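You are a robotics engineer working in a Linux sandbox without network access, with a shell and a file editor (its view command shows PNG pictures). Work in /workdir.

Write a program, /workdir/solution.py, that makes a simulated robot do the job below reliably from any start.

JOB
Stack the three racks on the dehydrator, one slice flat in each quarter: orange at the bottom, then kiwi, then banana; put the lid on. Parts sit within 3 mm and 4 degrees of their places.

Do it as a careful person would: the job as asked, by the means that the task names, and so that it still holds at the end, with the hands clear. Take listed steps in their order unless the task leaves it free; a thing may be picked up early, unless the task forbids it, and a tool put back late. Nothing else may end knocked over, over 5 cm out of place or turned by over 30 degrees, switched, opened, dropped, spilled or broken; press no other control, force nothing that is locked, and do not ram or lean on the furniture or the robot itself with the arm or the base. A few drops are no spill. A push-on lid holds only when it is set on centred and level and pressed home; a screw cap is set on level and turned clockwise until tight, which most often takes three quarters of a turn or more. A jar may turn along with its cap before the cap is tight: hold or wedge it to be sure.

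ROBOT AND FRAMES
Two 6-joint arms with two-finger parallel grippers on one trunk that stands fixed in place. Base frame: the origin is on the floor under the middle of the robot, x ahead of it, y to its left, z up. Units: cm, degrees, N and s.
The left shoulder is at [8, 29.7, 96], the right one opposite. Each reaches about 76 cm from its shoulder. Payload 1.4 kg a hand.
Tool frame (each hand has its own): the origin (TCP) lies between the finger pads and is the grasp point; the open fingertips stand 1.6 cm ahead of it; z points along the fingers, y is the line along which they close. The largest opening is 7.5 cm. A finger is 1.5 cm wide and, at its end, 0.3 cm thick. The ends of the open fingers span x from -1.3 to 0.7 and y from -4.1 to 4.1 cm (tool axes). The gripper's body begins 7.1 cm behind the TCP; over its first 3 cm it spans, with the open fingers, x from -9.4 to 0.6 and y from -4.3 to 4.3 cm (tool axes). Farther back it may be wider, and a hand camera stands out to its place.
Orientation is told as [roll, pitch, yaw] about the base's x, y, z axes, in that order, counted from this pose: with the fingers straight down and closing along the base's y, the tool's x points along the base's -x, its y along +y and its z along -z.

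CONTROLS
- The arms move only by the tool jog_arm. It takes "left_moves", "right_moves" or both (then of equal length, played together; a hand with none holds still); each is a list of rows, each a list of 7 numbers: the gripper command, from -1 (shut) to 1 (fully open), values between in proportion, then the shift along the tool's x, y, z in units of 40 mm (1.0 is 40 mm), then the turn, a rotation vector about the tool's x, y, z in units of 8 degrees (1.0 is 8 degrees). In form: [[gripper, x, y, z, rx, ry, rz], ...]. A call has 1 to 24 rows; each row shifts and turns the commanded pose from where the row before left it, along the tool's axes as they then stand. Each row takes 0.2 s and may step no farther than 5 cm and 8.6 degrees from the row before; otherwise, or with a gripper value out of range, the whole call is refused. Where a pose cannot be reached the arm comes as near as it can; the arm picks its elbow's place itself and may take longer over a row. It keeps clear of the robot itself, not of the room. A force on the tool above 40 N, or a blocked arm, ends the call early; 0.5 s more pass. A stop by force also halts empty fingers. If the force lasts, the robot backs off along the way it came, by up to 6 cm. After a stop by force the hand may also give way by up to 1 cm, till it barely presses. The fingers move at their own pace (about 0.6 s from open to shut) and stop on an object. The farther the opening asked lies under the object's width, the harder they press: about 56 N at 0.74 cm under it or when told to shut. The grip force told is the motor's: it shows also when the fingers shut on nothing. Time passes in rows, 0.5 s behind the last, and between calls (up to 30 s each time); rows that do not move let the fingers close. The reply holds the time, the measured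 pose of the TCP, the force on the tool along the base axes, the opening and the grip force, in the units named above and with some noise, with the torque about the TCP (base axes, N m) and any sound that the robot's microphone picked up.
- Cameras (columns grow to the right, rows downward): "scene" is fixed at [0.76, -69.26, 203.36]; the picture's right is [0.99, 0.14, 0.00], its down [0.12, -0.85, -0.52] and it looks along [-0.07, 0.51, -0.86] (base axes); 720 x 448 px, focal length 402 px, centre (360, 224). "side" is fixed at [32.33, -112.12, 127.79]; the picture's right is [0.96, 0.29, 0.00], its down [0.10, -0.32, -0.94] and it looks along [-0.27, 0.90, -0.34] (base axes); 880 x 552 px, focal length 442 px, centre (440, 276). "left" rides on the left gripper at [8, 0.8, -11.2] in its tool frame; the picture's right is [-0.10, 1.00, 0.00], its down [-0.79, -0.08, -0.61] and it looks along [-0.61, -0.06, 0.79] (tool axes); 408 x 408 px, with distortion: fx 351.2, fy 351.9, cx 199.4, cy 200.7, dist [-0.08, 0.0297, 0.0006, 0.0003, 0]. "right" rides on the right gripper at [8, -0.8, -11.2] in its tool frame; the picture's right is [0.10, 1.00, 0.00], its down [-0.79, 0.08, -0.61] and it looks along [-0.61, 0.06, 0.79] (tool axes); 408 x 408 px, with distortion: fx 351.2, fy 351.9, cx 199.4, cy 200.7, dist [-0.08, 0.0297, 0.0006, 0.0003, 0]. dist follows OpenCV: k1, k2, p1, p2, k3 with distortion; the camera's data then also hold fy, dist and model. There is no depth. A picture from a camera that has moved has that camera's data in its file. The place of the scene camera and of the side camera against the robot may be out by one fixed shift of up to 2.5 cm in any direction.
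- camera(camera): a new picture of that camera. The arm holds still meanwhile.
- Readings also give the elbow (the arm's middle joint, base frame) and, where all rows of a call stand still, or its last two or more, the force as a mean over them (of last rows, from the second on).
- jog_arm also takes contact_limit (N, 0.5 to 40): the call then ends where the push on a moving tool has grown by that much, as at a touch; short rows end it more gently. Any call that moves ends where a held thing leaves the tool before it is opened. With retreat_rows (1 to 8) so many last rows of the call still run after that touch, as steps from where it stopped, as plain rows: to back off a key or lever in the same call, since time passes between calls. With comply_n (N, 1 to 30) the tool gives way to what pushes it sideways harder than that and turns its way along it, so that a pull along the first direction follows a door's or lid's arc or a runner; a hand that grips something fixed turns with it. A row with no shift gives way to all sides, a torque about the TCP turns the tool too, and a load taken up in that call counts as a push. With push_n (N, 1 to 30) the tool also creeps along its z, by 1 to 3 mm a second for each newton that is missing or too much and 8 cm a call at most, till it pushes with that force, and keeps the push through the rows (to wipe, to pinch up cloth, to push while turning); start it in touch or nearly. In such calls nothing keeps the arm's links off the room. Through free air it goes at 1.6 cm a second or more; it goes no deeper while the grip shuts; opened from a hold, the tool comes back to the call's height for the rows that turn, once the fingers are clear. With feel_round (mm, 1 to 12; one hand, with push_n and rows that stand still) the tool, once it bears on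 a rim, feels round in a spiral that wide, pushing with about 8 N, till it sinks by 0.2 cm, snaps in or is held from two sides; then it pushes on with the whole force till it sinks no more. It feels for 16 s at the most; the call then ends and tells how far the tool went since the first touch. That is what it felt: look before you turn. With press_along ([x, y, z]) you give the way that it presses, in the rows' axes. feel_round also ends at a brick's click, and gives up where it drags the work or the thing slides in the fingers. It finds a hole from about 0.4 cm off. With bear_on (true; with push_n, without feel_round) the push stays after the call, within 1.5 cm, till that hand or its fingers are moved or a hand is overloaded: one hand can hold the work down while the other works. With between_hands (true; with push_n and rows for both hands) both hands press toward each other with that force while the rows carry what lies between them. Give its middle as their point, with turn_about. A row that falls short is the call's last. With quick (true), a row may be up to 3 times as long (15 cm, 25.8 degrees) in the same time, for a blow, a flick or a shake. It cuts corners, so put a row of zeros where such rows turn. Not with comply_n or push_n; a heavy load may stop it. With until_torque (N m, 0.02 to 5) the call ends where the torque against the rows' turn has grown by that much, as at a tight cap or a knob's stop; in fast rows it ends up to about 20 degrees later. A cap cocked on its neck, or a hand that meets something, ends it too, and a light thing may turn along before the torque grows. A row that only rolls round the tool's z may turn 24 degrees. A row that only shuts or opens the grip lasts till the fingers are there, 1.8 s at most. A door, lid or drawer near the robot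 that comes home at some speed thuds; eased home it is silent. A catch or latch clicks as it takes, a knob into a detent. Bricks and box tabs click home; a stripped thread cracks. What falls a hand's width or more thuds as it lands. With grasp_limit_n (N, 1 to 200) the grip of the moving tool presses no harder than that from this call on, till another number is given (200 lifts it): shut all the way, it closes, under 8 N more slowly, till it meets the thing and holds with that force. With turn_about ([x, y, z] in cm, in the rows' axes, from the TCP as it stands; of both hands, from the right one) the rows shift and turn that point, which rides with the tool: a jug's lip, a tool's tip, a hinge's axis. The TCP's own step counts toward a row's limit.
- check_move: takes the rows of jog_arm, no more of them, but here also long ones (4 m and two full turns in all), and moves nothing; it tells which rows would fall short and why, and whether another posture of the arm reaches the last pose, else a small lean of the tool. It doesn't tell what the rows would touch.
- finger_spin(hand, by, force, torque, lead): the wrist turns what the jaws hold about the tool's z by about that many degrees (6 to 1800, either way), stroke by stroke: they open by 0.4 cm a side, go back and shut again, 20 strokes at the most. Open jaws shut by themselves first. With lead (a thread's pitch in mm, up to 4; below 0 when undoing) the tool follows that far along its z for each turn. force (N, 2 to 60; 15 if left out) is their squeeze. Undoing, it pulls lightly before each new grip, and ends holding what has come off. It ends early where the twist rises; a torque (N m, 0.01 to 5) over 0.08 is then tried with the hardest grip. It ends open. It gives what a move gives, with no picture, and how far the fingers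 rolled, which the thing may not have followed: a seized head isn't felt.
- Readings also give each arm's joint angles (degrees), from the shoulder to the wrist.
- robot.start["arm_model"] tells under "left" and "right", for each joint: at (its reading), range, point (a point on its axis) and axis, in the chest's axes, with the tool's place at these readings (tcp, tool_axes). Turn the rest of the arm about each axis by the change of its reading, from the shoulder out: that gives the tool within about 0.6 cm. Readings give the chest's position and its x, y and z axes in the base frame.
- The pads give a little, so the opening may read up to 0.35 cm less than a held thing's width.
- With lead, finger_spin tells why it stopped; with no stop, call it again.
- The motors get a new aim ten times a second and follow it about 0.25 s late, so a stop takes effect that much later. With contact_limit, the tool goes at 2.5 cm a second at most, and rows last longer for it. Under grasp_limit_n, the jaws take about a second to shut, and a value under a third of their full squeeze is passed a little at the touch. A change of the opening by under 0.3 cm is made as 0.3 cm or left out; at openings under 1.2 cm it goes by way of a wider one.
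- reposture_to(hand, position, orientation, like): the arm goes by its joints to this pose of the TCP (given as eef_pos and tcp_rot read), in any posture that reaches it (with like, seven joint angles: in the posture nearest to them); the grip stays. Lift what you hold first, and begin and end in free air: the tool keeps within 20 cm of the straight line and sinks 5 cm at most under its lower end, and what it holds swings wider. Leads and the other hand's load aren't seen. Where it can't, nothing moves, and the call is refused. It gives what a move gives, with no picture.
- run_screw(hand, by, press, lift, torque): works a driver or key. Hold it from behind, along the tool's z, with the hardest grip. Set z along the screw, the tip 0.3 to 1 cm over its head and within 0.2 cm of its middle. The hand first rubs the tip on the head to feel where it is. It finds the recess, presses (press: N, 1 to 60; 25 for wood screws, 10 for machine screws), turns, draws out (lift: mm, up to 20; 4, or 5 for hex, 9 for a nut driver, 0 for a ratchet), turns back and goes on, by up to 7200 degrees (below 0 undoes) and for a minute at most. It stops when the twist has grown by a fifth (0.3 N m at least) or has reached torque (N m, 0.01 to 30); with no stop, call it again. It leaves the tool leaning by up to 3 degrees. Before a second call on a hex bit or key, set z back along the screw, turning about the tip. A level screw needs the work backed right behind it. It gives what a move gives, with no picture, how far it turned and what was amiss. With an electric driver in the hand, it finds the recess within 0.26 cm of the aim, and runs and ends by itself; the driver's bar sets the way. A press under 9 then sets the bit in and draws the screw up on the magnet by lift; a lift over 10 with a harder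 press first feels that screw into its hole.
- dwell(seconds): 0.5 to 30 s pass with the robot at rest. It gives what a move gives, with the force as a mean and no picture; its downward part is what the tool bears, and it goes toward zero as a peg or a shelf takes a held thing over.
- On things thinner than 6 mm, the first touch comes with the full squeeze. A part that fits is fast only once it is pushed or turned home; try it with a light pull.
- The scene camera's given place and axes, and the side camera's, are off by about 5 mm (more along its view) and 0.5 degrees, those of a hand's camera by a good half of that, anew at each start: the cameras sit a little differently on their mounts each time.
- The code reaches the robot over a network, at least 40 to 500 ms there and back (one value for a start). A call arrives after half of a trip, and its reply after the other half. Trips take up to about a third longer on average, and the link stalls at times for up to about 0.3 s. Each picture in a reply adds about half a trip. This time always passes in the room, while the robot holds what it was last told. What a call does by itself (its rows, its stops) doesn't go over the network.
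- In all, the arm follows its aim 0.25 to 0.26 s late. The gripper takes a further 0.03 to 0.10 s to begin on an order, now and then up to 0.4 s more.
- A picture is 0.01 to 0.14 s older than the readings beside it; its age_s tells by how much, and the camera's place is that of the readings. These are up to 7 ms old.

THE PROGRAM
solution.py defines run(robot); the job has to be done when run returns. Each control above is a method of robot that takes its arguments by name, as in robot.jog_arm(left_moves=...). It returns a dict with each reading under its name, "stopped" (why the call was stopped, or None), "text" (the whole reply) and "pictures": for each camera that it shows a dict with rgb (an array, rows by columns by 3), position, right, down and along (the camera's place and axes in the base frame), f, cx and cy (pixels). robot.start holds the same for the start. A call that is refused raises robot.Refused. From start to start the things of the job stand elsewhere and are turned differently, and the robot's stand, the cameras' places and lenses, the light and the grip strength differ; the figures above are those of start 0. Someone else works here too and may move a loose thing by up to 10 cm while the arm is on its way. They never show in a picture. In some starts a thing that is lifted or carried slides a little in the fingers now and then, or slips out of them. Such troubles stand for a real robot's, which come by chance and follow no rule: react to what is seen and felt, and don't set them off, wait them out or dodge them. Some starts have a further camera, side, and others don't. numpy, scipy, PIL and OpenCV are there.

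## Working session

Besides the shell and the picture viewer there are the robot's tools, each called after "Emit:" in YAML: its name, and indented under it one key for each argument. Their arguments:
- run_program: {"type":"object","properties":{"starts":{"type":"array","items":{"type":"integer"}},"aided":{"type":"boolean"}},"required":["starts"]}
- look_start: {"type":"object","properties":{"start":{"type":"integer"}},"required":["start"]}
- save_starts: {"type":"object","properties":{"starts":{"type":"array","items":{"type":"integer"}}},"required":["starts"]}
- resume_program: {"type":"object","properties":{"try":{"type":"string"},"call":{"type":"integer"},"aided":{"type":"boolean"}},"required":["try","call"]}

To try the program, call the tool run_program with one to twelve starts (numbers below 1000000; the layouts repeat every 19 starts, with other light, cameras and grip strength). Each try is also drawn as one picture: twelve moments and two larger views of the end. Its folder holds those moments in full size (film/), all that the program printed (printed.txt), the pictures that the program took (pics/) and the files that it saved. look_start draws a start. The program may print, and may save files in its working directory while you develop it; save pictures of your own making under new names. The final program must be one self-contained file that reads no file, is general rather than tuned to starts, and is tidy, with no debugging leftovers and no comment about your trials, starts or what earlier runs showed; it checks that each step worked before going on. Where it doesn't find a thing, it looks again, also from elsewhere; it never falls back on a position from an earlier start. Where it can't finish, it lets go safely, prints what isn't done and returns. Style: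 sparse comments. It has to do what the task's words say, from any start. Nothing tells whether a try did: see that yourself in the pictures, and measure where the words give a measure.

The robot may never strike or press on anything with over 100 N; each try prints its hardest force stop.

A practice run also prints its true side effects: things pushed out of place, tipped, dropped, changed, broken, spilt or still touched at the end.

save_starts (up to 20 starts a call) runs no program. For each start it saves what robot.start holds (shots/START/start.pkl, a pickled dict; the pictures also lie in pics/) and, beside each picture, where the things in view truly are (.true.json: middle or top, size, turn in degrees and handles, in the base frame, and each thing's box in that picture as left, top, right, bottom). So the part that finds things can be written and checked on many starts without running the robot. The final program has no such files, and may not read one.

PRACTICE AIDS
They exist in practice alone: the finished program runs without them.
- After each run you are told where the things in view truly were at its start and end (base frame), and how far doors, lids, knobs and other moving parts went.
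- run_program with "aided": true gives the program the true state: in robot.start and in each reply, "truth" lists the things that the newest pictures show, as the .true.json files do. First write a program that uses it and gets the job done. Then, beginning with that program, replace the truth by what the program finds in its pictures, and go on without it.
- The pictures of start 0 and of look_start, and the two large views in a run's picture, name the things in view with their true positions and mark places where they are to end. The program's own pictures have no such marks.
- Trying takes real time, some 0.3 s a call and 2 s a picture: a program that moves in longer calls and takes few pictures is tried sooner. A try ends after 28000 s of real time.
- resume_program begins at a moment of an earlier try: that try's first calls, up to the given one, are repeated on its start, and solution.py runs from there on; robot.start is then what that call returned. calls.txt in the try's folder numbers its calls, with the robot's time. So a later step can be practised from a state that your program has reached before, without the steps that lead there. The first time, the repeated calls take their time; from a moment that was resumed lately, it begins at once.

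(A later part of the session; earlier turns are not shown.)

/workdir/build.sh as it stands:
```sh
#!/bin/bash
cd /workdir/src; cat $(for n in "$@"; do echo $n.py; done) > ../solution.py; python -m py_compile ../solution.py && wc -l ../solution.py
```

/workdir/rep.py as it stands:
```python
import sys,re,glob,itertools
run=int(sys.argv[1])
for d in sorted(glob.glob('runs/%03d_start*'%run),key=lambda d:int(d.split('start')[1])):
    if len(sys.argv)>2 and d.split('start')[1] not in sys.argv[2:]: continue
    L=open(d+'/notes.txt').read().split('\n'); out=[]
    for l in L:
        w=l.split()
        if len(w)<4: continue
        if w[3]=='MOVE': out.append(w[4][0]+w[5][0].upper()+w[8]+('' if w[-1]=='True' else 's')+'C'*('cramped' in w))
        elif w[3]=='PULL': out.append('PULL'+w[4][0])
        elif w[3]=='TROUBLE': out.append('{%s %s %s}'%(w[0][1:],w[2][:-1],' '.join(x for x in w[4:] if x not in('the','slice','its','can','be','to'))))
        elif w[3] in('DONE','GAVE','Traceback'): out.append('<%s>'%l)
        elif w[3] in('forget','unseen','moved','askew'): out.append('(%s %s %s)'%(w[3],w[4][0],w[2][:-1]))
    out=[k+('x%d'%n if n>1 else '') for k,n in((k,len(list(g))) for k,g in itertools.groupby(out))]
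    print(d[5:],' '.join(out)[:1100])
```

Emit:
run_program:
  starts: [69,126,145,164,183,117,105,59,61,62,63,64]
  aided: true

```text
start 69: the program ran to its end; ended at 1843 s after 1008 calls; force stops 0; side effects: none; picture: runs/038_start69/film.png
truly, at the start (base frame, cm): dehydrator base middle [56.8, 2.7, 78.2], turned -93.0 degrees; drying rack middle [55.1, 24.4, 76.0], turned -89.0 degrees; orange slice middle [57.9, -15.3, 75.0], turned 89.0 degrees; orange slice middle [57.8, -22.7, 75.0], turned 139.0 degrees; orange slice middle [57.6, -30.1, 75.0], turned -171.0 degrees; orange slice middle [57.5, -37.5, 75.0], turned -121.0 degrees; drying rack middle [77.0, 26.1, 76.0], turned -97.0 degrees; kiwi slice middle [50.9, -15.1, 75.0], turned 89.0 degrees; kiwi slice middle [50.8, -22.5, 75.0], turned 139.0 degrees; kiwi slice middle [50.6, -29.9, 75.0], turned -171.0 degrees; kiwi slice middle [50.5, -37.3, 75.0], turned -121.0 degrees; drying rack middle [56.1, 48.6, 76.0], turned 91.0 degrees; banana slice middle [42.7, -17.5, 75.1], turned -107.0 degrees; banana slice middle [42.6, -23.7, 75.1], turned 151.0 degrees; banana slice middle [44.6, -29.8, 75.1], turned -171.0 degrees; banana slice middle [44.5, -37.2, 75.1], turned -121.0 degrees
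truly, at the end (base frame, cm): dehydrator base middle [54.2, 2.3, 78.2], turned -93.0 degrees; drying rack middle [54.1, 2.2, 83.8], turned -93.0 degrees; orange slice middle [58.7, 6.2, 82.7], turned 117.0 degrees; orange slice middle [49.9, 6.8, 82.7], turned 158.0 degrees; orange slice middle [49.5, -1.9, 82.7], turned 176.0 degrees; orange slice middle [58.4, -2.3, 82.7], turned -11.0 degrees; drying rack middle [54.0, 2.1, 90.4], turned -93.0 degrees; kiwi slice middle [58.8, 6.4, 86.0], turned 82.0 degrees; kiwi slice middle [49.5, -2.0, 86.0], turned 124.0 degrees; kiwi slice middle [50.0, 6.8, 86.0], turned -158.0 degrees; kiwi slice middle [58.4, -2.4, 86.0], turned -113.0 degrees; drying rack middle [54.1, 2.2, 87.1], turned -3.0 degrees; banana slice middle [58.6, 6.3, 89.4], turned -50.0 degrees; banana slice middle [58.2, -2.5, 89.4], turned 151.0 degrees; banana slice middle [49.4, -2.0, 89.4], turned -170.0 degrees; banana slice middle [49.8, 6.7, 89.4], turned -65.0 degrees

start 126: the program ran to its end; ended at 1844 s after 1056 calls; force stops 0; side effects: none; picture: runs/038_start126/film.png
truly, at the start (base frame, cm): dehydrator base middle [56.8, 2.7, 78.2], turned -93.0 degrees; drying rack middle [55.1, 24.4, 76.0], turned -89.0 degrees; orange slice middle [57.9, -15.3, 75.0], turned 89.0 degrees; orange slice middle [57.8, -22.7, 75.0], turned 139.0 degrees; orange slice middle [57.6, -30.1, 75.0], turned -171.0 degrees; orange slice middle [57.5, -37.5, 75.0], turned -121.0 degrees; drying rack middle [77.0, 26.1, 76.0], turned -97.0 degrees; kiwi slice middle [50.9, -15.1, 75.0], turned 89.0 degrees; kiwi slice middle [50.8, -22.5, 75.0], turned 139.0 degrees; kiwi slice middle [50.6, -29.9, 75.0], turned -171.0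 degrees; kiwi slice middle [50.5, -37.3, 75.0], turned -121.0 degrees; drying rack middle [56.1, 48.6, 76.0], turned 91.0 degrees; banana slice middle [42.7, -17.5, 75.1], turned -107.0 degrees; banana slice middle [42.6, -23.7, 75.1], turned 151.0 degrees; banana slice middle [44.6, -29.8, 75.1], turned -171.0 degrees; banana slice middle [44.5, -37.2, 75.1], turned -121.0 degrees
truly, at the end (base frame, cm): dehydrator base middle [54.0, 2.4, 78.2], turned -93.0 degrees; drying rack middle [53.9, 2.3, 83.8], turned -93.0 degrees; orange slice middle [58.5, 6.4, 82.7], turned 106.0 degrees; orange slice middle [49.8, 6.9, 82.7], turned 151.0 degrees; orange slice middle [49.3, -1.8, 82.7], turned 176.0 degrees; orange slice middle [58.2, -2.3, 82.7], turned -49.0 degrees; drying rack middle [54.1, 2.1, 90.4], turned -93.0 degrees; kiwi slice middle [58.6, 6.3, 86.0], turned -166.0 degrees; kiwi slice middle [49.9, 6.7, 86.0], turned 123.0 degrees; kiwi slice middle [58.1, -2.4, 86.0], turned -114.0 degrees; kiwi slice middle [49.4, -2.0, 86.0], turned -84.0 degrees; drying rack middle [54.0, 2.2, 87.1], turned -3.0 degrees; banana slice middle [58.6, 6.4, 89.4], turned -50.0 degrees; banana slice middle [50.0, 6.7, 89.4], turned 175.0 degrees; banana slice middle [58.2, -2.4, 89.4], turned -120.0 degrees; banana slice middle [49.5, -2.1, 89.4], turned -69.0 degrees

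start 145: the program ran to its end; ended at 1779 s after 990 calls; force stops 0; side effects: none; picture: runs/038_start145/film.png
truly, at the start (base frame, cm): dehydrator base middle [56.8, 2.7, 78.2], turned -93.0 degrees; drying rack middle [55.1, 24.4, 76.0], turned -89.0 degrees; orange slice middle [57.9, -15.3, 75.0], turned 89.0 degrees; orange slice middle [57.8, -22.7, 75.0], turned 139.0 degrees; orange slice middle [57.6, -30.1, 75.0], turned -171.0 degrees; orange slice middle [57.5, -37.5, 75.0], turned -121.0 degrees; drying rack middle [77.0, 26.1, 76.0], turned -97.0 degrees; kiwi slice middle [50.9, -15.1, 75.0], turned 89.0 degrees; kiwi slice middle [50.8, -22.5, 75.0], turned 139.0 degrees; kiwi slice middle [50.6, -29.9, 75.0], turned -171.0 degrees; kiwi slice middle [50.5, -37.3, 75.0], turned -121.0 degrees; drying rack middle [56.1, 48.6, 76.0], turned 91.0 degrees; banana slice middle [42.7, -17.5, 75.1], turned -107.0 degrees; banana slice middle [42.6, -23.7, 75.1], turned 151.0 degrees; banana slice middle [44.6, -29.8, 75.1], turned -171.0 degrees; banana slice middle [44.5, -37.2, 75.1], turned -121.0 degrees
truly, at the end (base frame, cm): dehydrator base middle [54.1, 2.4, 78.2], turned -93.0 degrees; drying rack middle [54.1, 2.3, 83.8], turned -93.0 degrees; orange slice middle [58.7, 6.5, 82.7], turned 104.0 degrees; orange slice middle [49.7, -1.9, 82.7], turned 88.0 degrees; orange slice middle [58.3, -2.4, 82.7], turned -104.0 degrees; orange slice middle [49.9, 7.0, 82.7], turned -64.0 degrees; drying rack middle [54.1, 2.2, 90.4], turned -93.0 degrees; kiwi slice middle [49.7, -2.0, 86.0], turned 17.0 degrees; kiwi slice middle [58.7, 6.5, 86.0], turned -157.0 degrees; kiwi slice middle [49.9, 6.8, 86.0],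 turned -174.0 degrees; kiwi slice middle [58.4, -2.3, 86.0], turned -57.0 degrees; drying rack middle [54.1, 2.3, 87.1], turned -3.0 degrees; banana slice middle [58.7, 6.4, 89.4], turned -52.0 degrees; banana slice middle [49.6, -2.0, 89.4], turned 146.0 degrees; banana slice middle [58.3, -2.4, 89.4], turned -143.0 degrees; banana slice middle [49.9, 6.7, 89.4], turned -80.0 degrees

start 164: the program ran to its end; ended at 1650 s after 964 calls; force stops 0; side effects: none; picture: runs/038_start164/film.png
truly, at the start (base frame, cm): dehydrator base middle [56.8, 2.7, 78.2], turned -93.0 degrees; drying rack middle [55.1, 24.4, 76.0], turned -89.0 degrees; orange slice middle [57.9, -15.3, 75.0], turned 89.0 degrees; orange slice middle [57.8, -22.7, 75.0], turned 139.0 degrees; orange slice middle [57.6, -30.1, 75.0], turned -171.0 degrees; orange slice middle [57.5, -37.5, 75.0], turned -121.0 degrees; drying rack middle [77.0, 26.1, 76.0], turned -97.0 degrees; kiwi slice middle [50.9, -15.1, 75.0], turned 89.0 degrees; kiwi slice middle [50.8, -22.5, 75.0], turned 139.0 degrees; kiwi slice middle [50.6, -29.9, 75.0], turned -171.0 degrees; kiwi slice middle [50.5, -37.3, 75.0], turned -121.0 degrees; drying rack middle [56.1, 48.6, 76.0], turned 91.0 degrees; banana slice middle [42.7, -17.5, 75.1], turned -107.0 degrees; banana slice middle [42.6, -23.7, 75.1], turned 151.0 degrees; banana slice middle [44.6, -29.8, 75.1], turned -171.0 degrees; banana slice middle [44.5, -37.2, 75.1], turned -121.0 degrees
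truly, at the end (base frame, cm): dehydrator base middle [54.3, 2.5, 78.2], turned -93.0 degrees; drying rack middle [54.3, 2.4, 83.8], turned -93.0 degrees; orange slice middle [58.9, 6.6, 82.7], turned 123.0 degrees; orange slice middle [50.2, 7.0, 82.7], turned 153.0 degrees; orange slice middle [49.8, -1.7, 82.7], turned 179.0 degrees; orange slice middle [58.4, -2.1, 82.7], turned -24.0 degrees; drying rack middle [54.3, 2.4, 90.4], turned -93.0 degrees; kiwi slice middle [59.0, 6.6, 86.0], turned 108.0 degrees; kiwi slice middle [58.5, -2.1, 86.0], turned 170.0 degrees; kiwi slice middle [50.0, 7.1, 86.0], turned -163.0 degrees; kiwi slice middle [49.8, -1.7, 86.0], turned -84.0 degrees; drying rack middle [54.3, 2.5, 87.1], turned 87.0 degrees; banana slice middle [58.9, 6.6, 89.4], turned -99.0 degrees; banana slice middle [50.1, 7.0, 89.4], turned 169.0 degrees; banana slice middle [58.5, -2.2, 89.4], turned -163.0 degrees; banana slice middle [49.7, -1.8, 89.4], turned -83.0 degrees

start 183: the program ran to its end; ended at 1476 s after 820 calls; force stops 0; side effects: none; picture: runs/038_start183/film.png
truly, at the start (base frame, cm): dehydrator base middle [56.8, 2.7, 78.2], turned -93.0 degrees; drying rack middle [55.1, 24.4, 76.0], turned -89.0 degrees; orange slice middle [57.9, -15.3, 75.0], turned 89.0 degrees; orange slice middle [57.8, -22.7, 75.0], turned 139.0 degrees; orange slice middle [57.6, -30.1, 75.0], turned -171.0 degrees; orange slice middle [57.5, -37.5, 75.0], turned -121.0 degrees; drying rack middle [77.0, 26.1, 76.0], turned -97.0 degrees; kiwi slice middle [50.9, -15.1, 75.0], turned 89.0 degrees; kiwi slice middle [50.8, -22.5, 75.0], turned 139.0 degrees; kiwi slice middle [50.6, -29.9, 75.0], turned -171.0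 degrees; kiwi slice middle [50.5, -37.3, 75.0], turned -121.0 degrees; drying rack middle [56.1, 48.6, 76.0], turned 91.0 degrees; banana slice middle [42.7, -17.5, 75.1], turned -107.0 degrees; banana slice middle [42.6, -23.7, 75.1], turned 151.0 degrees; banana slice middle [44.6, -29.8, 75.1], turned -171.0 degrees; banana slice middle [44.5, -37.2, 75.1], turned -121.0 degrees
truly, at the end (base frame, cm): dehydrator base middle [54.5, 2.5, 78.2], turned -93.0 degrees; drying rack middle [54.4, 2.5, 83.8], turned -93.0 degrees; orange slice middle [58.9, 6.7, 82.7], turned 102.0 degrees; orange slice middle [49.7, -1.7, 82.7], turned 96.0 degrees; orange slice middle [50.2, 7.0, 82.7], turned -152.0 degrees; orange slice middle [58.5, -2.1, 82.7], turned -8.0 degrees; drying rack middle [54.3, 2.4, 90.4], turned -93.0 degrees; kiwi slice middle [59.0, 6.5, 86.0], turned -149.0 degrees; kiwi slice middle [50.4, 6.9, 86.0], turned 136.0 degrees; kiwi slice middle [58.5, -2.3, 86.0], turned -124.0 degrees; kiwi slice middle [49.8, -1.7, 86.0], turned -75.0 degrees; drying rack middle [54.4, 2.4, 87.1], turned -3.0 degrees; banana slice middle [58.9, 6.5, 89.4], turned -44.0 degrees; banana slice middle [49.6, -1.8, 89.4], turned 135.0 degrees; banana slice middle [58.2, -2.2, 89.4], turned -164.0 degrees; banana slice middle [50.1, 7.0, 89.4], turned -95.0 degrees

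start 117: the program ran to its end; ended at 1419 s after 730 calls; force stops 0; side effects: none; picture: runs/038_start117/film.png
truly, at the start (base frame, cm): dehydrator base middle [55.7, 9.7, 78.2], turned 179.0 degrees; drying rack middle [48.6, 34.1, 76.0], turned -99.0 degrees; orange slice middle [56.1, -8.2, 75.0], turned 90.0 degrees; orange slice middle [56.1, -15.6, 75.0], turned 140.0 degrees; orange slice middle [56.1, -23.0, 75.0], turned -170.0 degrees; orange slice middle [56.1, -30.4, 75.0], turned -120.0 degrees; drying rack middle [72.0, 34.9, 76.0], turned 167.0 degrees; kiwi slice middle [49.1, -8.2, 75.0], turned 90.0 degrees; kiwi slice middle [49.1, -15.6, 75.0], turned 140.0 degrees; kiwi slice middle [49.1, -23.0, 75.0], turned -170.0 degrees; kiwi slice middle [49.1, -30.4, 75.0], turned -120.0 degrees; drying rack middle [53.5, 60.7, 76.0], turned 144.0 degrees; banana slice middle [43.1, -8.2, 75.1], turned 90.0 degrees; banana slice middle [43.1, -15.6, 75.1], turned 140.0 degrees; banana slice middle [43.1, -23.0, 75.1], turned -170.0 degrees; banana slice middle [41.0, -31.9, 75.1], turned 151.0 degrees
truly, at the end (base frame, cm): dehydrator base middle [55.7, 9.7, 78.2], turned 179.0 degrees; drying rack middle [55.7, 9.7, 87.1], turned 179.0 degrees; orange slice middle [59.9, 5.1, 82.7], turned 34.0 degrees; orange slice middle [51.3, 5.3, 82.7], turned 109.0 degrees; orange slice middle [60.1, 13.9, 82.7], turned -81.0 degrees; orange slice middle [51.3, 14.1, 82.7], turned -6.0 degrees; drying rack middle [55.8, 9.7, 90.4], turned 179.0 degrees; kiwi slice middle [51.3, 5.4, 86.0], turned 88.0 degrees; kiwi slice middle [60.1, 5.2, 86.0], turned 164.0 degrees; kiwi slice middle [60.2, 14.0, 86.0], turned -106.0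 degrees; kiwi slice middle [51.3, 14.1, 86.0], turned -11.0 degrees; drying rack middle [55.8, 9.6, 83.8], turned 89.0 degrees; banana slice middle [51.6, 14.1, 89.4], turned 129.0 degrees; banana slice middle [60.3, 13.9, 89.4], turned -170.0 degrees; banana slice middle [60.1, 5.1, 89.4], turned -147.0 degrees; banana slice middle [51.3, 5.3, 89.4], turned 166.0 degrees

start 105: the program ran to its end; ended at 1179 s after 702 calls; force stops 0; side effects: none; picture: runs/038_start105/film.png
truly, at the start (base frame, cm): dehydrator base middle [55.4, 7.8, 78.2], turned -81.0 degrees; drying rack middle [49.2, 34.2, 76.0], turned -96.0 degrees; orange slice middle [55.2, -9.3, 75.0], turned 87.0 degrees; orange slice middle [54.8, -16.6, 75.0], turned 137.0 degrees; orange slice middle [54.4, -24.0, 75.0], turned -173.0 degrees; orange slice middle [54.0, -31.4, 75.0], turned -123.0 degrees; drying rack middle [72.2, 32.1, 76.0], turned -88.0 degrees; kiwi slice middle [48.3, -8.9, 75.0], turned 87.0 degrees; kiwi slice middle [47.8, -16.2, 75.0], turned 137.0 degrees; kiwi slice middle [47.4, -23.6, 75.0], turned -173.0 degrees; kiwi slice middle [47.0, -31.0, 75.0], turned -123.0 degrees; drying rack middle [52.2, 58.2, 76.0], turned -134.0 degrees; banana slice middle [42.3, -8.5, 75.1], turned 87.0 degrees; banana slice middle [39.6, -17.8, 75.1], turned 58.0 degrees; banana slice middle [41.4, -23.3, 75.1], turned -173.0 degrees; banana slice middle [40.5, -28.5, 75.1], turned -97.0 degrees
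truly, at the end (base frame, cm): dehydrator base middle [55.4, 7.8, 78.2], turned -81.0 degrees; drying rack middle [55.5, 7.7, 87.1], turned -171.0 degrees; orange slice middle [60.4, 4.2, 82.7], turned 50.0 degrees; orange slice middle [50.6, 11.4, 82.7], turned 171.0 degrees; orange slice middle [51.8, 2.7, 82.7], turned 156.0 degrees; orange slice middle [59.1, 12.8, 82.7], turned -59.0 degrees; drying rack middle [55.5, 7.8, 90.4], turned -81.0 degrees; kiwi slice middle [59.2, 12.8, 86.0], turned 116.0 degrees; kiwi slice middle [60.5, 4.2, 86.0], turned 162.0 degrees; kiwi slice middle [51.9, 2.8, 86.0], turned 175.0 degrees; kiwi slice middle [50.5, 11.5, 86.0], turned -56.0 degrees; drying rack middle [55.5, 7.7, 83.8], turned -171.0 degrees; banana slice middle [50.5, 11.4, 89.4], turned 146.0 degrees; banana slice middle [59.0, 12.7, 89.4], turned 82.0 degrees; banana slice middle [60.3, 4.2, 89.4], turned -159.0 degrees; banana slice middle [51.8, 2.8, 89.4], turned -100.0 degrees

start 59: the program ran to its end; ended at 908 s after 508 calls; force stops 0; side effects: none; picture: runs/038_start59/film.png
truly, at the start (base frame, cm): dehydrator base middle [38.4, 40.6, 78.2], turned -48.0 degrees; drying rack middle [21.3, 57.2, 76.0], turned -62.0 degrees; orange slice middle [50.5, 27.2, 75.0], turned 122.0 degrees; orange slice middle [54.4, 20.9, 75.0], turned 172.0 degrees; orange slice middle [58.3, 14.6, 75.0], turned -138.0 degrees; orange slice middle [62.1, 8.3, 75.0], turned -88.0 degrees; drying rack middle [40.4, 68.1, 76.0], turned 39.0 degrees; kiwi slice middle [44.6, 23.5, 75.0], turned 122.0 degrees; kiwi slice middle [48.4, 17.2, 75.0], turned 172.0 degrees; kiwi slice middle [52.3, 10.9, 75.0], turned -138.0 degrees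; kiwi slice middle [56.2, 4.6, 75.0], turned -88.0 degrees; drying rack middle [10.2, 79.5, 76.0], turned 106.0 degrees; banana slice middle [39.4, 20.4, 75.1], turned 122.0 degrees; banana slice middle [43.3, 14.1, 75.1], turned 172.0 degrees; banana slice middle [47.2, 7.8, 75.1], turned -138.0 degrees; banana slice middle [51.1, 1.5, 75.1], turned -88.0 degrees
truly, at the end (base frame, cm): dehydrator base middle [38.4, 40.6, 78.2], turned -48.0 degrees; drying rack middle [38.5, 40.6, 87.1], turned -138.0 degrees; orange slice middle [32.2, 41.0, 82.7], turned 129.0 degrees; orange slice middle [38.1, 34.5, 82.7], turned -166.0 degrees; orange slice middle [38.8, 46.8, 82.7], turned -44.0 degrees; orange slice middle [44.6, 40.2, 82.7], turned -71.0 degrees; drying rack middle [38.4, 40.5, 90.4], turned -48.0 degrees; kiwi slice middle [32.3, 40.9, 86.0], turned 133.0 degrees; kiwi slice middle [38.1, 34.5, 86.0], turned -156.0 degrees; kiwi slice middle [44.5, 40.3, 86.0], turned -116.0 degrees; kiwi slice middle [38.9, 46.8, 86.0], turned 30.0 degrees; drying rack middle [38.5, 40.6, 83.8], turned 42.0 degrees; banana slice middle [32.2, 40.9, 89.4], turned 164.0 degrees; banana slice middle [38.8, 46.7, 89.4], turned -136.0 degrees; banana slice middle [44.6, 40.1, 89.4], turned -92.0 degrees; banana slice middle [37.9, 34.3, 89.4], turned -61.0 degrees

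start 61: the program ran to its end; ended at 1157 s after 578 calls; force stops 0; side effects: none; picture: runs/038_start61/film.png
truly, at the start (base frame, cm): dehydrator base middle [49.3, 18.4, 78.2], turned -115.0 degrees; drying rack middle [57.2, 41.3, 76.0], turned -120.0 degrees; orange slice middle [43.7, 2.5, 75.0], turned 58.0 degrees; orange slice middle [39.8, -3.8, 75.0], turned 108.0 degrees; orange slice middle [35.9, -10.1, 75.0], turned 158.0 degrees; orange slice middle [32.0, -16.4, 75.0], turned -152.0 degrees; drying rack middle [77.0, 28.9, 76.0], turned 140.0 degrees; kiwi slice middle [37.7, 6.2, 75.0], turned 58.0 degrees; kiwi slice middle [33.8, -0.1, 75.0], turned 108.0 degrees; kiwi slice middle [29.9, -6.4, 75.0], turned 158.0 degrees; kiwi slice middle [26.1, -12.7, 75.0], turned -152.0 degrees; drying rack middle [75.2, 57.7, 76.0], turned -53.0 degrees; banana slice middle [30.7, 9.6, 75.1], turned -147.0 degrees; banana slice middle [28.7, 3.1, 75.1], turned 108.0 degrees; banana slice middle [24.8, -3.2, 75.1], turned 158.0 degrees; banana slice middle [21.0, -9.5, 75.1], turned -152.0 degrees
truly, at the end (base frame, cm): dehydrator base middle [49.3, 18.4, 78.2], turned -115.0 degrees; drying rack middle [49.3, 18.4, 83.8], turned -115.0 degrees; orange slice middle [51.4, 12.6, 82.7], turned 147.0 degrees; orange slice middle [47.3, 24.2, 82.7], turned -57.0 degrees; drying rack middle [49.4, 18.4, 90.4], turned 155.0 degrees; kiwi slice middle [43.5, 16.3, 86.0], turned 139.0 degrees; kiwi slice middle [47.3, 24.2, 86.0], turned 148.0 degrees; kiwi slice middle [51.5, 12.6, 86.0], turned 154.0 degrees; kiwi slice middle [55.2, 20.4, 86.0], turned -66.0 degrees; drying rack middle [49.4, 18.4, 87.1], turned -115.0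 degrees; banana slice middle [55.1, 20.4, 89.4], turned -117.0 degrees; banana slice middle [51.5, 12.6, 89.4], turned 133.0 degrees; banana slice middle [47.2, 24.3, 89.4], turned -152.0 degrees; banana slice middle [43.5, 16.3, 89.4], turned -33.0 degrees; dehydrator lid middle [49.3, 18.5, 93.6], turned 155.0 degrees

start 62: the program ran to its end; ended at 1046 s after 655 calls; force stops 0; side effects: none; picture: runs/038_start62/film.png
truly, at the start (base frame, cm): dehydrator base middle [44.5, 38.1, 78.2], turned -112.0 degrees; drying rack middle [46.7, 61.3, 76.0], turned -99.0 degrees; orange slice middle [45.8, 20.5, 75.0], turned 79.0 degrees; orange slice middle [44.4, 13.2, 75.0], turned 129.0 degrees; orange slice middle [43.0, 5.9, 75.0], turned 179.0 degrees; orange slice middle [50.8, -6.5, 74.5], turned 113.0 degrees; drying rack middle [70.3, 64.1, 76.0], turned 12.0 degrees; kiwi slice middle [38.9, 21.8, 75.0], turned 79.0 degrees; kiwi slice middle [37.5, 14.5, 75.0], turned 129.0 degrees; kiwi slice middle [36.1, 7.2, 75.0], turned 179.0 degrees; kiwi slice middle [34.7, 0.0, 75.0], turned -131.0 degrees; drying rack middle [48.7, 84.9, 76.0], turned -169.0 degrees; banana slice middle [33.0, 22.9, 75.1], turned 79.0 degrees; banana slice middle [31.6, 15.6, 75.1], turned 129.0 degrees; banana slice middle [30.2, 8.4, 75.1], turned 179.0 degrees; banana slice middle [28.8, 1.1, 75.1], turned -131.0 degrees
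truly, at the end (base frame, cm): dehydrator base middle [44.5, 38.1, 78.2], turned -112.0 degrees; drying rack middle [44.5, 38.1, 83.8], turned 158.0 degrees; orange slice middle [42.1, 43.8, 82.7], turned -173.0 degrees; orange slice middle [38.8, 35.7, 82.7], turned -128.0 degrees; orange slice middle [47.0, 32.6, 82.7], turned 91.0 degrees; drying rack middle [44.5, 38.0, 87.1], turned -22.0 degrees; kiwi slice middle [38.8, 35.7, 86.0], turned 151.0 degrees; kiwi slice middle [46.9, 32.5, 86.0], turned 97.0 degrees; kiwi slice middle [50.2, 40.4, 86.0], turned -123.0 degrees; kiwi slice middle [42.2, 43.8, 86.0], turned -63.0 degrees; drying rack middle [44.5, 38.1, 90.4], turned 158.0 degrees; banana slice middle [38.7, 35.6, 89.4], turned 97.0 degrees; banana slice middle [47.0, 32.4, 89.4], turned 162.0 degrees; banana slice middle [50.3, 40.4, 89.4], turned -128.0 degrees; banana slice middle [42.2, 43.7, 89.4], turned -65.0 degrees; dehydrator lid middle [44.4, 38.1, 93.6], turned -112.0 degrees

start 63: the program ran to its end; ended at 1417 s after 720 calls; force stops 0; side effects: none; picture: runs/038_start63/film.png
truly, at the start (base frame, cm): dehydrator base middle [53.6, 19.1, 78.2], turned -82.0 degrees; drying rack middle [47.8, 40.6, 76.0], turned -86.0 degrees; orange slice middle [57.2, 1.5, 75.0], turned 92.0 degrees; orange slice middle [57.5, -5.9, 75.0], turned 142.0 degrees; orange slice middle [57.7, -13.3, 75.0], turned -168.0 degrees; orange slice middle [58.0, -20.7, 75.0], turned -118.0 degrees; drying rack middle [72.1, 43.9, 76.0], turned 17.0 degrees; kiwi slice middle [50.2, 1.2, 75.0], turned 92.0 degrees; kiwi slice middle [50.5, -6.2, 75.0], turned 142.0 degrees; kiwi slice middle [50.7, -13.6, 75.0], turned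 -168.0 degrees; kiwi slice middle [51.0, -21.0, 75.0], turned -118.0 degrees; drying rack middle [46.9, 62.8, 76.0], turned -101.0 degrees; banana slice middle [44.2, 1.0, 75.1], turned 92.0 degrees; banana slice middle [44.5, -6.4, 75.1], turned 142.0 degrees; banana slice middle [44.7, -13.8, 75.1], turned -168.0 degrees; banana slice middle [45.0, -21.2, 75.1], turned -118.0 degrees
truly, at the end (base frame, cm): dehydrator base middle [53.6, 19.1, 78.2], turned -82.0 degrees; drying rack middle [53.6, 19.1, 87.1], turned -172.0 degrees; orange slice middle [58.7, 15.4, 82.7], turned 64.0 degrees; orange slice middle [57.4, 23.9, 82.7], turned -125.0 degrees; orange slice middle [49.9, 14.1, 82.7], turned -179.0 degrees; orange slice middle [48.8, 22.9, 82.7], turned -69.0 degrees; drying rack middle [53.6, 19.1, 90.4], turned -81.0 degrees; kiwi slice middle [48.7, 22.8, 86.0], turned 135.0 degrees; kiwi slice middle [49.8, 14.2, 86.0], turned 165.0 degrees; kiwi slice middle [58.6, 15.4, 86.0], turned -156.0 degrees; kiwi slice middle [57.3, 24.1, 86.0], turned -80.0 degrees; drying rack middle [53.7, 19.1, 83.8], turned -172.0 degrees; banana slice middle [48.7, 22.9, 89.4], turned 125.0 degrees; banana slice middle [49.8, 14.2, 89.4], turned 160.0 degrees; banana slice middle [57.2, 24.1, 89.4], turned -111.0 degrees; banana slice middle [58.6, 15.5, 89.4], turned -86.0 degrees

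start 64: the program ran to its end; ended at 1054 s after 605 calls; force stops 0; side effects: none; picture: runs/038_start64/film.png
truly, at the start (base frame, cm): dehydrator base middle [55.0, 19.4, 78.2], turned -98.0 degrees; drying rack middle [53.1, 42.4, 76.0], turned -23.0 degrees; orange slice middle [56.0, 3.1, 75.0], turned 79.0 degrees; orange slice middle [54.5, -4.1, 75.0], turned 129.0 degrees; orange slice middle [53.1, -11.4, 75.0], turned 179.0 degrees; orange slice middle [60.8, -21.7, 74.5], turned -1.0 degrees; drying rack middle [76.8, 43.2, 76.0], turned -98.0 degrees; kiwi slice middle [49.1, 4.5, 75.0], turned 79.0 degrees; kiwi slice middle [47.7, -2.8, 75.0], turned 129.0 degrees; kiwi slice middle [46.2, -10.0, 75.0], turned 179.0 degrees; kiwi slice middle [44.8, -17.3, 75.0], turned -131.0 degrees; drying rack middle [59.4, 64.4, 76.0], turned -97.0 degrees; banana slice middle [43.0, 7.5, 75.1], turned 60.0 degrees; banana slice middle [41.6, 0.6, 75.1], turned -97.0 degrees; banana slice middle [40.4, -8.9, 75.1], turned 179.0 degrees; banana slice middle [38.9, -16.1, 75.1], turned -131.0 degrees
truly, at the end (base frame, cm): dehydrator base middle [55.0, 19.4, 78.2], turned -98.0 degrees; drying rack middle [55.1, 19.3, 83.8], turned -98.0 degrees; orange slice middle [58.7, 14.5, 82.7], turned -4.0 degrees; orange slice middle [50.1, 15.6, 82.7], turned 121.0 degrees; orange slice middle [60.0, 23.1, 82.7], turned -108.0 degrees; orange slice middle [51.2, 24.3, 82.7], turned 66.0 degrees; drying rack middle [54.9, 19.3, 90.4], turned -98.0 degrees; kiwi slice middle [51.2, 24.3, 86.0], turned 91.0 degrees; kiwi slice middle [50.1, 15.6, 86.0], turned 151.0 degrees; kiwi slice middle [58.7, 14.4, 86.0], turned -158.0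 degrees; kiwi slice middle [59.9, 23.0, 86.0], turned -53.0 degrees; drying rack middle [54.9, 19.3, 87.1], turned 172.0 degrees; banana slice middle [51.2, 24.3, 89.4], turned 132.0 degrees; banana slice middle [58.7, 14.4, 89.4], turned -75.0 degrees; banana slice middle [49.9, 15.6, 89.4], turned -149.0 degrees; banana slice middle [60.0, 23.0, 89.4], turned -83.0 degrees
```

```bash
cd /workdir && python3 fin.py 038 2>&1 | tail -40; python3 rep.py 038 2>&1 | tail -70
```

```text
59 R83.8(1,1,0d,t0) o1.4/0.8 o1.1/0.9 o0.3/0.8 o1.1/0.8 | R87.1(1,1,0d,t0) k0.3/0.9 k1.1/0.9 k1.9/0.9 k0.8/1.8 | R90.4(1,-1,0d,t0) b0.8/0.3 b0.8/1.1 b0.8/1.8 b1.8/2.1
61 R83.8(0,0,0d,t0) o0.8/0.8 o1.2/1.2 o0.3/0.3 o1.2/1.2 | R87.1(-0,1,0d,t0) k0.8/0.3 k0.3/1.2 k0.3/0.8 k1.2/1.4 | R90.4(-0,1,0d,t0) b1.7/1.2 b0.3/0.8 b1.1/0.8 b0.8/0.3 | L75.9(395,257,-22d,t0)
62 R83.8(0,0,0d,t0) o0.2/0.2 o0.2/0.2 o0.2/0.2 o2.2/2.2 | R87.1(1,0,0d,t0) k1.2/0.2 k2.0/1.0 k0.2/1.2 k1.6/1.2 | R90.4(0,0,0d,t0) b1.3/1.3 b0.8/0.8 b1.6/1.6 b1.6/1.6
63 R83.8(0,1,0d,t0) o0.6/1.6 o1.5/1.6 o0.9/0.6 o0.9/1.6 | R87.1(0,0,0d,t0) k0.5/0.5 k0.9/0.9 k0.6/0.6 k0.6/0.6 | R90.4(0,0,1d,t0) b1.9/0.9 b1.9/0.9 b0.4/1.4 b0.4/1.4
64 R83.8(1,1,0d,t0) o1.9/0.5 o0.6/0.9 o0.9/0.6 o1.8/0.9 | R87.1(1,-1,0d,t0) k0.6/0.9 k1.5/0.9 k0.9/0.6 k0.6/1.4 | R90.4(1,-1,0d,t0) b0.6/0.9 b0.9/0.6 b0.6/1.7 b1.6/1.4
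69 R83.8(1,-1,0d,t0) o1.4/2.7 o0.6/1.9 o0.4/1.1 o1.9/0.6 | R87.1(1,-1,0d,t0) k1.1/0.4 k0.6/1.8 k0.4/1.2 k1.6/1.1 | R90.4(2,-2,0d,t0) b0.6/2.5 b0.6/2.4 b0.4/2.5 b0.6/3.3
105 R83.8(1,1,0d,t0) o1.8/0.4 o1.3/2.2 o0.6/1.0 o1.0/0.6 | R87.1(1,1,0d,t0) k1.1/1.6 k1.4/1.0 k1.2/1.4 k1.6/1.3 | R90.4(0,1,0d,t0) b0.4/1.2 b1.8/1.2 b2.2/1.2 b0.6/0.4
117 R83.8(-1,1,0d,t0) o2.1/1.8 o0.4/1.1 o1.6/1.2 o2.0/1.1 | R87.1(0,0,0d,t0) k0.6/0.6 k1.1/1.1 k0.4/0.4 k1.1/1.1 | R90.4(-1,-0,0d,t0) b1.2/2.1 b1.1/1.8 b1.4/1.7 b1.1/1.1
126 R83.8(1,-1,0d,t0) o0.4/1.8 o0.4/1.2 o0.4/1.1 o1.6/1.1 | R87.1(2,0,0d,t0) k0.4/2.4 k1.1/3.1 k0.4/2.0 k0.6/2.6 | R90.4(3,1,0d,t0) b1.9/1.4 b0.4/3.4 b1.1/2.0 b0.6/3.7
145 R83.8(1,0,0d,t0) o0.6/0.4 o2.1/2.6 o1.1/2.0 o1.1/0.6 | R87.1(1,0,0d,t0) k2.6/3.3 k0.6/0.4 k1.2/2.1 k1.6/1.8 | R90.4(2,0,0d,t0) b0.6/1.4 b1.2/2.8 b0.6/2.0 b1.2/3.1
164 R83.8(1,0,0d,t0) o0.6/0.4 o0.4/1.1 o1.1/1.2 o1.1/0.4 | R87.1(0,0,0d,t0) k1.1/1.1 k0.6/0.6 k1.6/1.6 k1.2/1.2 | R90.4(1,0,0d,t0) b0.6/0.4 b0.6/1.2 b0.6/1.1 b0.6/1.6
183 R83.8(0,-1,0d,t0) o1.2/2.1 o1.1/2.0 o1.2/1.9 o0.4/1.4 | R87.1(1,-1,0d,t0) k0.4/1.8 k1.8/2.1 k1.1/2.4 k0.4/1.1 | R90.4(1,-2,0d,t0) b0.4/2.5 b1.1/3.3 b2.4/4.6 b0.6/2.8
038_start59 rL12 oL28 oL32 oL28 oL0 oL32 rL4 kL4 kL24x3 rL12 bL12x3 bL16 lL56s lL12 <[507 905 p116] DONE>
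038_start61 rL20 (moved r p26) {61 p26 rack lies elsewhere} rL12 oL28x2 oL20 oL0 PULLr rL28 kL24 kL28x2 kL4 PULLr rL28 bL12 bL24x2 bL0 {445 p102 left arm was stopped} bL0 {455 p103 left arm was stopped} bL44s bL12 lR12s lL20 {537 p117 left arm was stopped on way} (askew l p121) lL20 (askew l p123) <[577 1152 p127] DONE>
038_start62 rL16 {70 p26 left arm was stopped on way} rL24 oL0 oL32 {150 p41 rack does not show} oL12 oL32x2 {218 p54 rack does not show} oL32x2 PULLr rL24 kL28 kL4 kL24x2 PULLr rL28 bL12x2 bL16x2 bL20 lL28 (askew l p129) (askew l p130) lL12s (askew l p131) lL16 <[654 1043 p141] DONE>
038_start63 rL20 oL36 oR36s oL32 oR32s oL28 oR32s oL28 oL32 rL20 (moved r p65) {288 p65 rack lies elsewhere} rL20 kL28 kL20 kL36 kR20s kL28 kL32 PULLr (forget u p105) rL28 {505 p106 left arm was stopped on way} rL20 bL12 bL20 bL28 bL36 PULLl lR56s lL28 <[719 1411 p146] DONE>
038_start64 rL16 oL32 oL28 oL36 oR24s oL28 (forget b p49) oL32 rL36 {241 p59 left arm was stopped on way} rL36 kL28x2 kL20 kL36 PULLr rL28 bL16 bL28x2 bL8 lR52s lL28 {567 p120 lid did not go down} lL28 <[604 1049 p127] DONE>
038_start69 rL28 PULLb oR28 oL28 oR28 oR36 oR48s oL32 oL40 rL28 kR28 kR32 kR20s {407 p81 place for kiwi has changed} kR24s kL40 kR36 {479 p91 kiwi lies elsewhere} kR12s {490 p93 place for kiwi has changed} kR12s kL40 kL28 kL40x3 PULLr rL28 bR28 {709 p139 banana lies elsewhere} bR28 bL36 {739 p145 banana lies elsewhere} bR32 {746 p146 banana lies elsewhere} bR32 (moved r p152) bL40 (unseen b p154) {781 p154 banana lies elsewhere} bR12s bL40 bR12s bR40 bL40 PULLl (askew l p181) (askew l p182) lR56s {941 p185 lid lies elsewhere} lR52s lR36 <[1006 1836 p198] DONE>
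038_start105 rL28 oR28 oR32 {117 p35 orange cannot put down as it is held} oR32 {135 p37 orange cannot put down as it is held} oR32 {154 p39 orange cannot put down as it is held} oR32 {174 p41 orange cannot put down as it is held} oR32 oR44s oL36 oR12s oL28 oL36 rL28 kL36 kR32 kR40 kL32 kL12 rL40 bL24 bR32 bL40 bL36 bL28 lR52s lL40 <[700 1172 p136] DONE>
038_start117 rL28 oR32 (moved r p35) oR44s oL36 oR20s oL36 oR16s oL36 rL28 kL24 kL28 kL36 kR12s kL28 kR12s kL28 rL40 bL20 bL32 bL36 bR12s {548 p112 hand cannot get at banana} bR28s {562 p114 banana slipped out} bR12s {570 p116 hand cannot get at banana} bR28s {586 p118 banana slipped out} bR12s {595 p120 hand cannot get at banana} bR0s {597 p121 hand cannot get at banana} bR36s {613 p123 banana slipped out} bR12sC bL28 lR52s lL36 <[728 1412 p145] DONE>
038_start126 rL28 PULLb oR28 oR32 oR48s oL32 oR48s oL36 rL28 kR28 kR32 kR12s kL40 kR36 kL28 kL40x2 PULLr rL32 bR20 bL28 {623 p125 banana lies elsewhere} bR32 bR36 bR12s bL36 bL28 bR40x2 PULLl (askew l p168) lR56s {894 p170 lid lies elsewhere} lR52s lR36 {961 p181 lid did not go down} lR36 {999 p188 lid did not go down} lR36 <[1054 1837 p198] DONE>
038_start145 rL28 PULLb oR28 oR32 oR36 oL40 oR48s oL32 oL28 oL36 rL28 kR28 kR32 kR12s {439 p90 place for kiwi has changed} kR12s kL40 kR36 {500 p100 kiwi lies elsewhere} kR12s kL40 kL28 kL36 PULLr rL32 bR28 bR32 bL36 (unseen b p144) {730 p145 hand cannot get at banana} bR36 {745 p147 banana cannot put down as it is held} bR4s bL36 bR36 {820 p158 banana cannot put down as it is held} bR36 bL28 PULLl (askew l p175) lR56s {923 p178 lid lies elsewhere} lR52s lR36 <[988 1771 p190] DONE>
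038_start164 rL28 PULLb oR28 oR32 oL28 oR48s oL32 oR36 rL28 {266 p60 left arm was stopped on way} rL28 kR28 kR36x2 {359 p78 kiwi cannot put down as it is held} kR44s kL36 kR12s kL40x3 PULLr rL28 bR28 bR36 bL36 (unseen b p131) bR40 bL40 PULLl (askew l p153) lR56s lR40 {812 p164 lid did not go down} lR40 {855 p172 lid did not go down} lR40 {905 p180 lid did not go down} lR40 <[962 1643 p189] DONE>
038_start183 rL28 PULLb oR28 {107 p32 hand cannot get at orange} oR28 oR32 oR36 oL40 oR48s (unseen a p57) oL32 oL28 oL40 rL28 kR28 kR36x2 kR12s kL40 PULLr rL28 bR28 bR36 bL36 (unseen b p128) {601 p128 banana lies elsewhere} bR12s bL40 bR40 (forget b p139) (unseen b p139) bL28 bL40 PULLl (askew l p160) lR56s lR36 <[818 1468 p173] DONE>
```

```bash
cd /workdir && cat final.py && cat lint.py && cat mk.sh && wc -l src/*
```

```text
import re,ast
src=''.join(open('src/%s.py'%n).read() for n in 'kin see models parts find arm room table plan job'.split())
src=src.replace('            for place in missed:\n                note("forget", fruit.name, place.centre)\n','')
lines=[l for l in src.split('\n') if not re.match(r'\s*(note\(|at_hand or note\(|fit\.lead = )',l)]
out='\n'.join(lines); ast.parse(out)
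assert not re.search(r'\bnote\(|told_near|true_offset|\bcheck\(|truth|\.lead\b|\bopen\(',out)
open('solution.py','w').write(out); print(len(lines),'lines; longest',max(map(len,lines)))
import ast,builtins,re,sys
src=open(sys.argv[1] if len(sys.argv)>1 else 'solution.py').read(); t=ast.parse(src)
defined=set(dir(builtins)); attrs=set()
for n in ast.walk(t):
    if isinstance(n,(ast.FunctionDef,ast.ClassDef)): defined.add(n.name); attrs.add(n.name)
    elif isinstance(n,ast.Name) and isinstance(n.ctx,ast.Store): defined.add(n.id); attrs.add(n.id)
    elif isinstance(n,ast.arg): defined.add(n.arg)
    elif isinstance(n,ast.alias): defined.add((n.asname or n.name).split('.')[0])
    elif isinstance(n,ast.ExceptHandler): defined.add(n.name)
    elif isinstance(n,ast.Attribute) and isinstance(n.ctx,ast.Store): attrs.add(n.attr)
print('undefined',{n.id for n in ast.walk(t) if isinstance(n,ast.Name) and n.id not in defined})
print('attrs',{(n.value.id,n.attr) for n in ast.walk(t) if isinstance(n,ast.Attribute) and isinstance(n.value,ast.Name) and n.value.id in('self','arm','part','place','target','kind','fruit','planner','room','view','fit','move','cls','job') and n.attr not in attrs})
print('unused',[n.name for n in ast.walk(t) if isinstance(n,(ast.FunctionDef,ast.ClassDef)) and len(re.findall(r'\b%s\b'%n.name,src))<2])
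#!/bin/bash
cd /workdir; ./build.sh kin see models parts find arm room table plan job dbg "$@"
   324 src/arm.py
    97 src/dbg.py
    26 src/exp1.py
    27 src/exp10.py
    17 src/exp11.py
    28 src/exp12.py
    13 src/exp13.py
    32 src/exp14.py
    32 src/exp15.py
    46 src/exp2.py
     1 src/exp20.py
    19 src/exp21.py
     4 src/exp22.py
     2 src/exp23.py
    54 src/exp3.py
    11 src/exp4.py
     9 src/exp5.py
    17 src/exp6.py
    37 src/exp7.py
    49 src/exp8.py
    29 src/exp9.py
    47 src/exp_common.py
   100 src/find.py
   514 src/job.py
    74 src/job0.py
   162 src/kin.py
    42 src/models.py
   293 src/parts.py
   155 src/plan.py
   137 src/room.py
   214 src/see.py
   357 src/table.py
  2969 total
```

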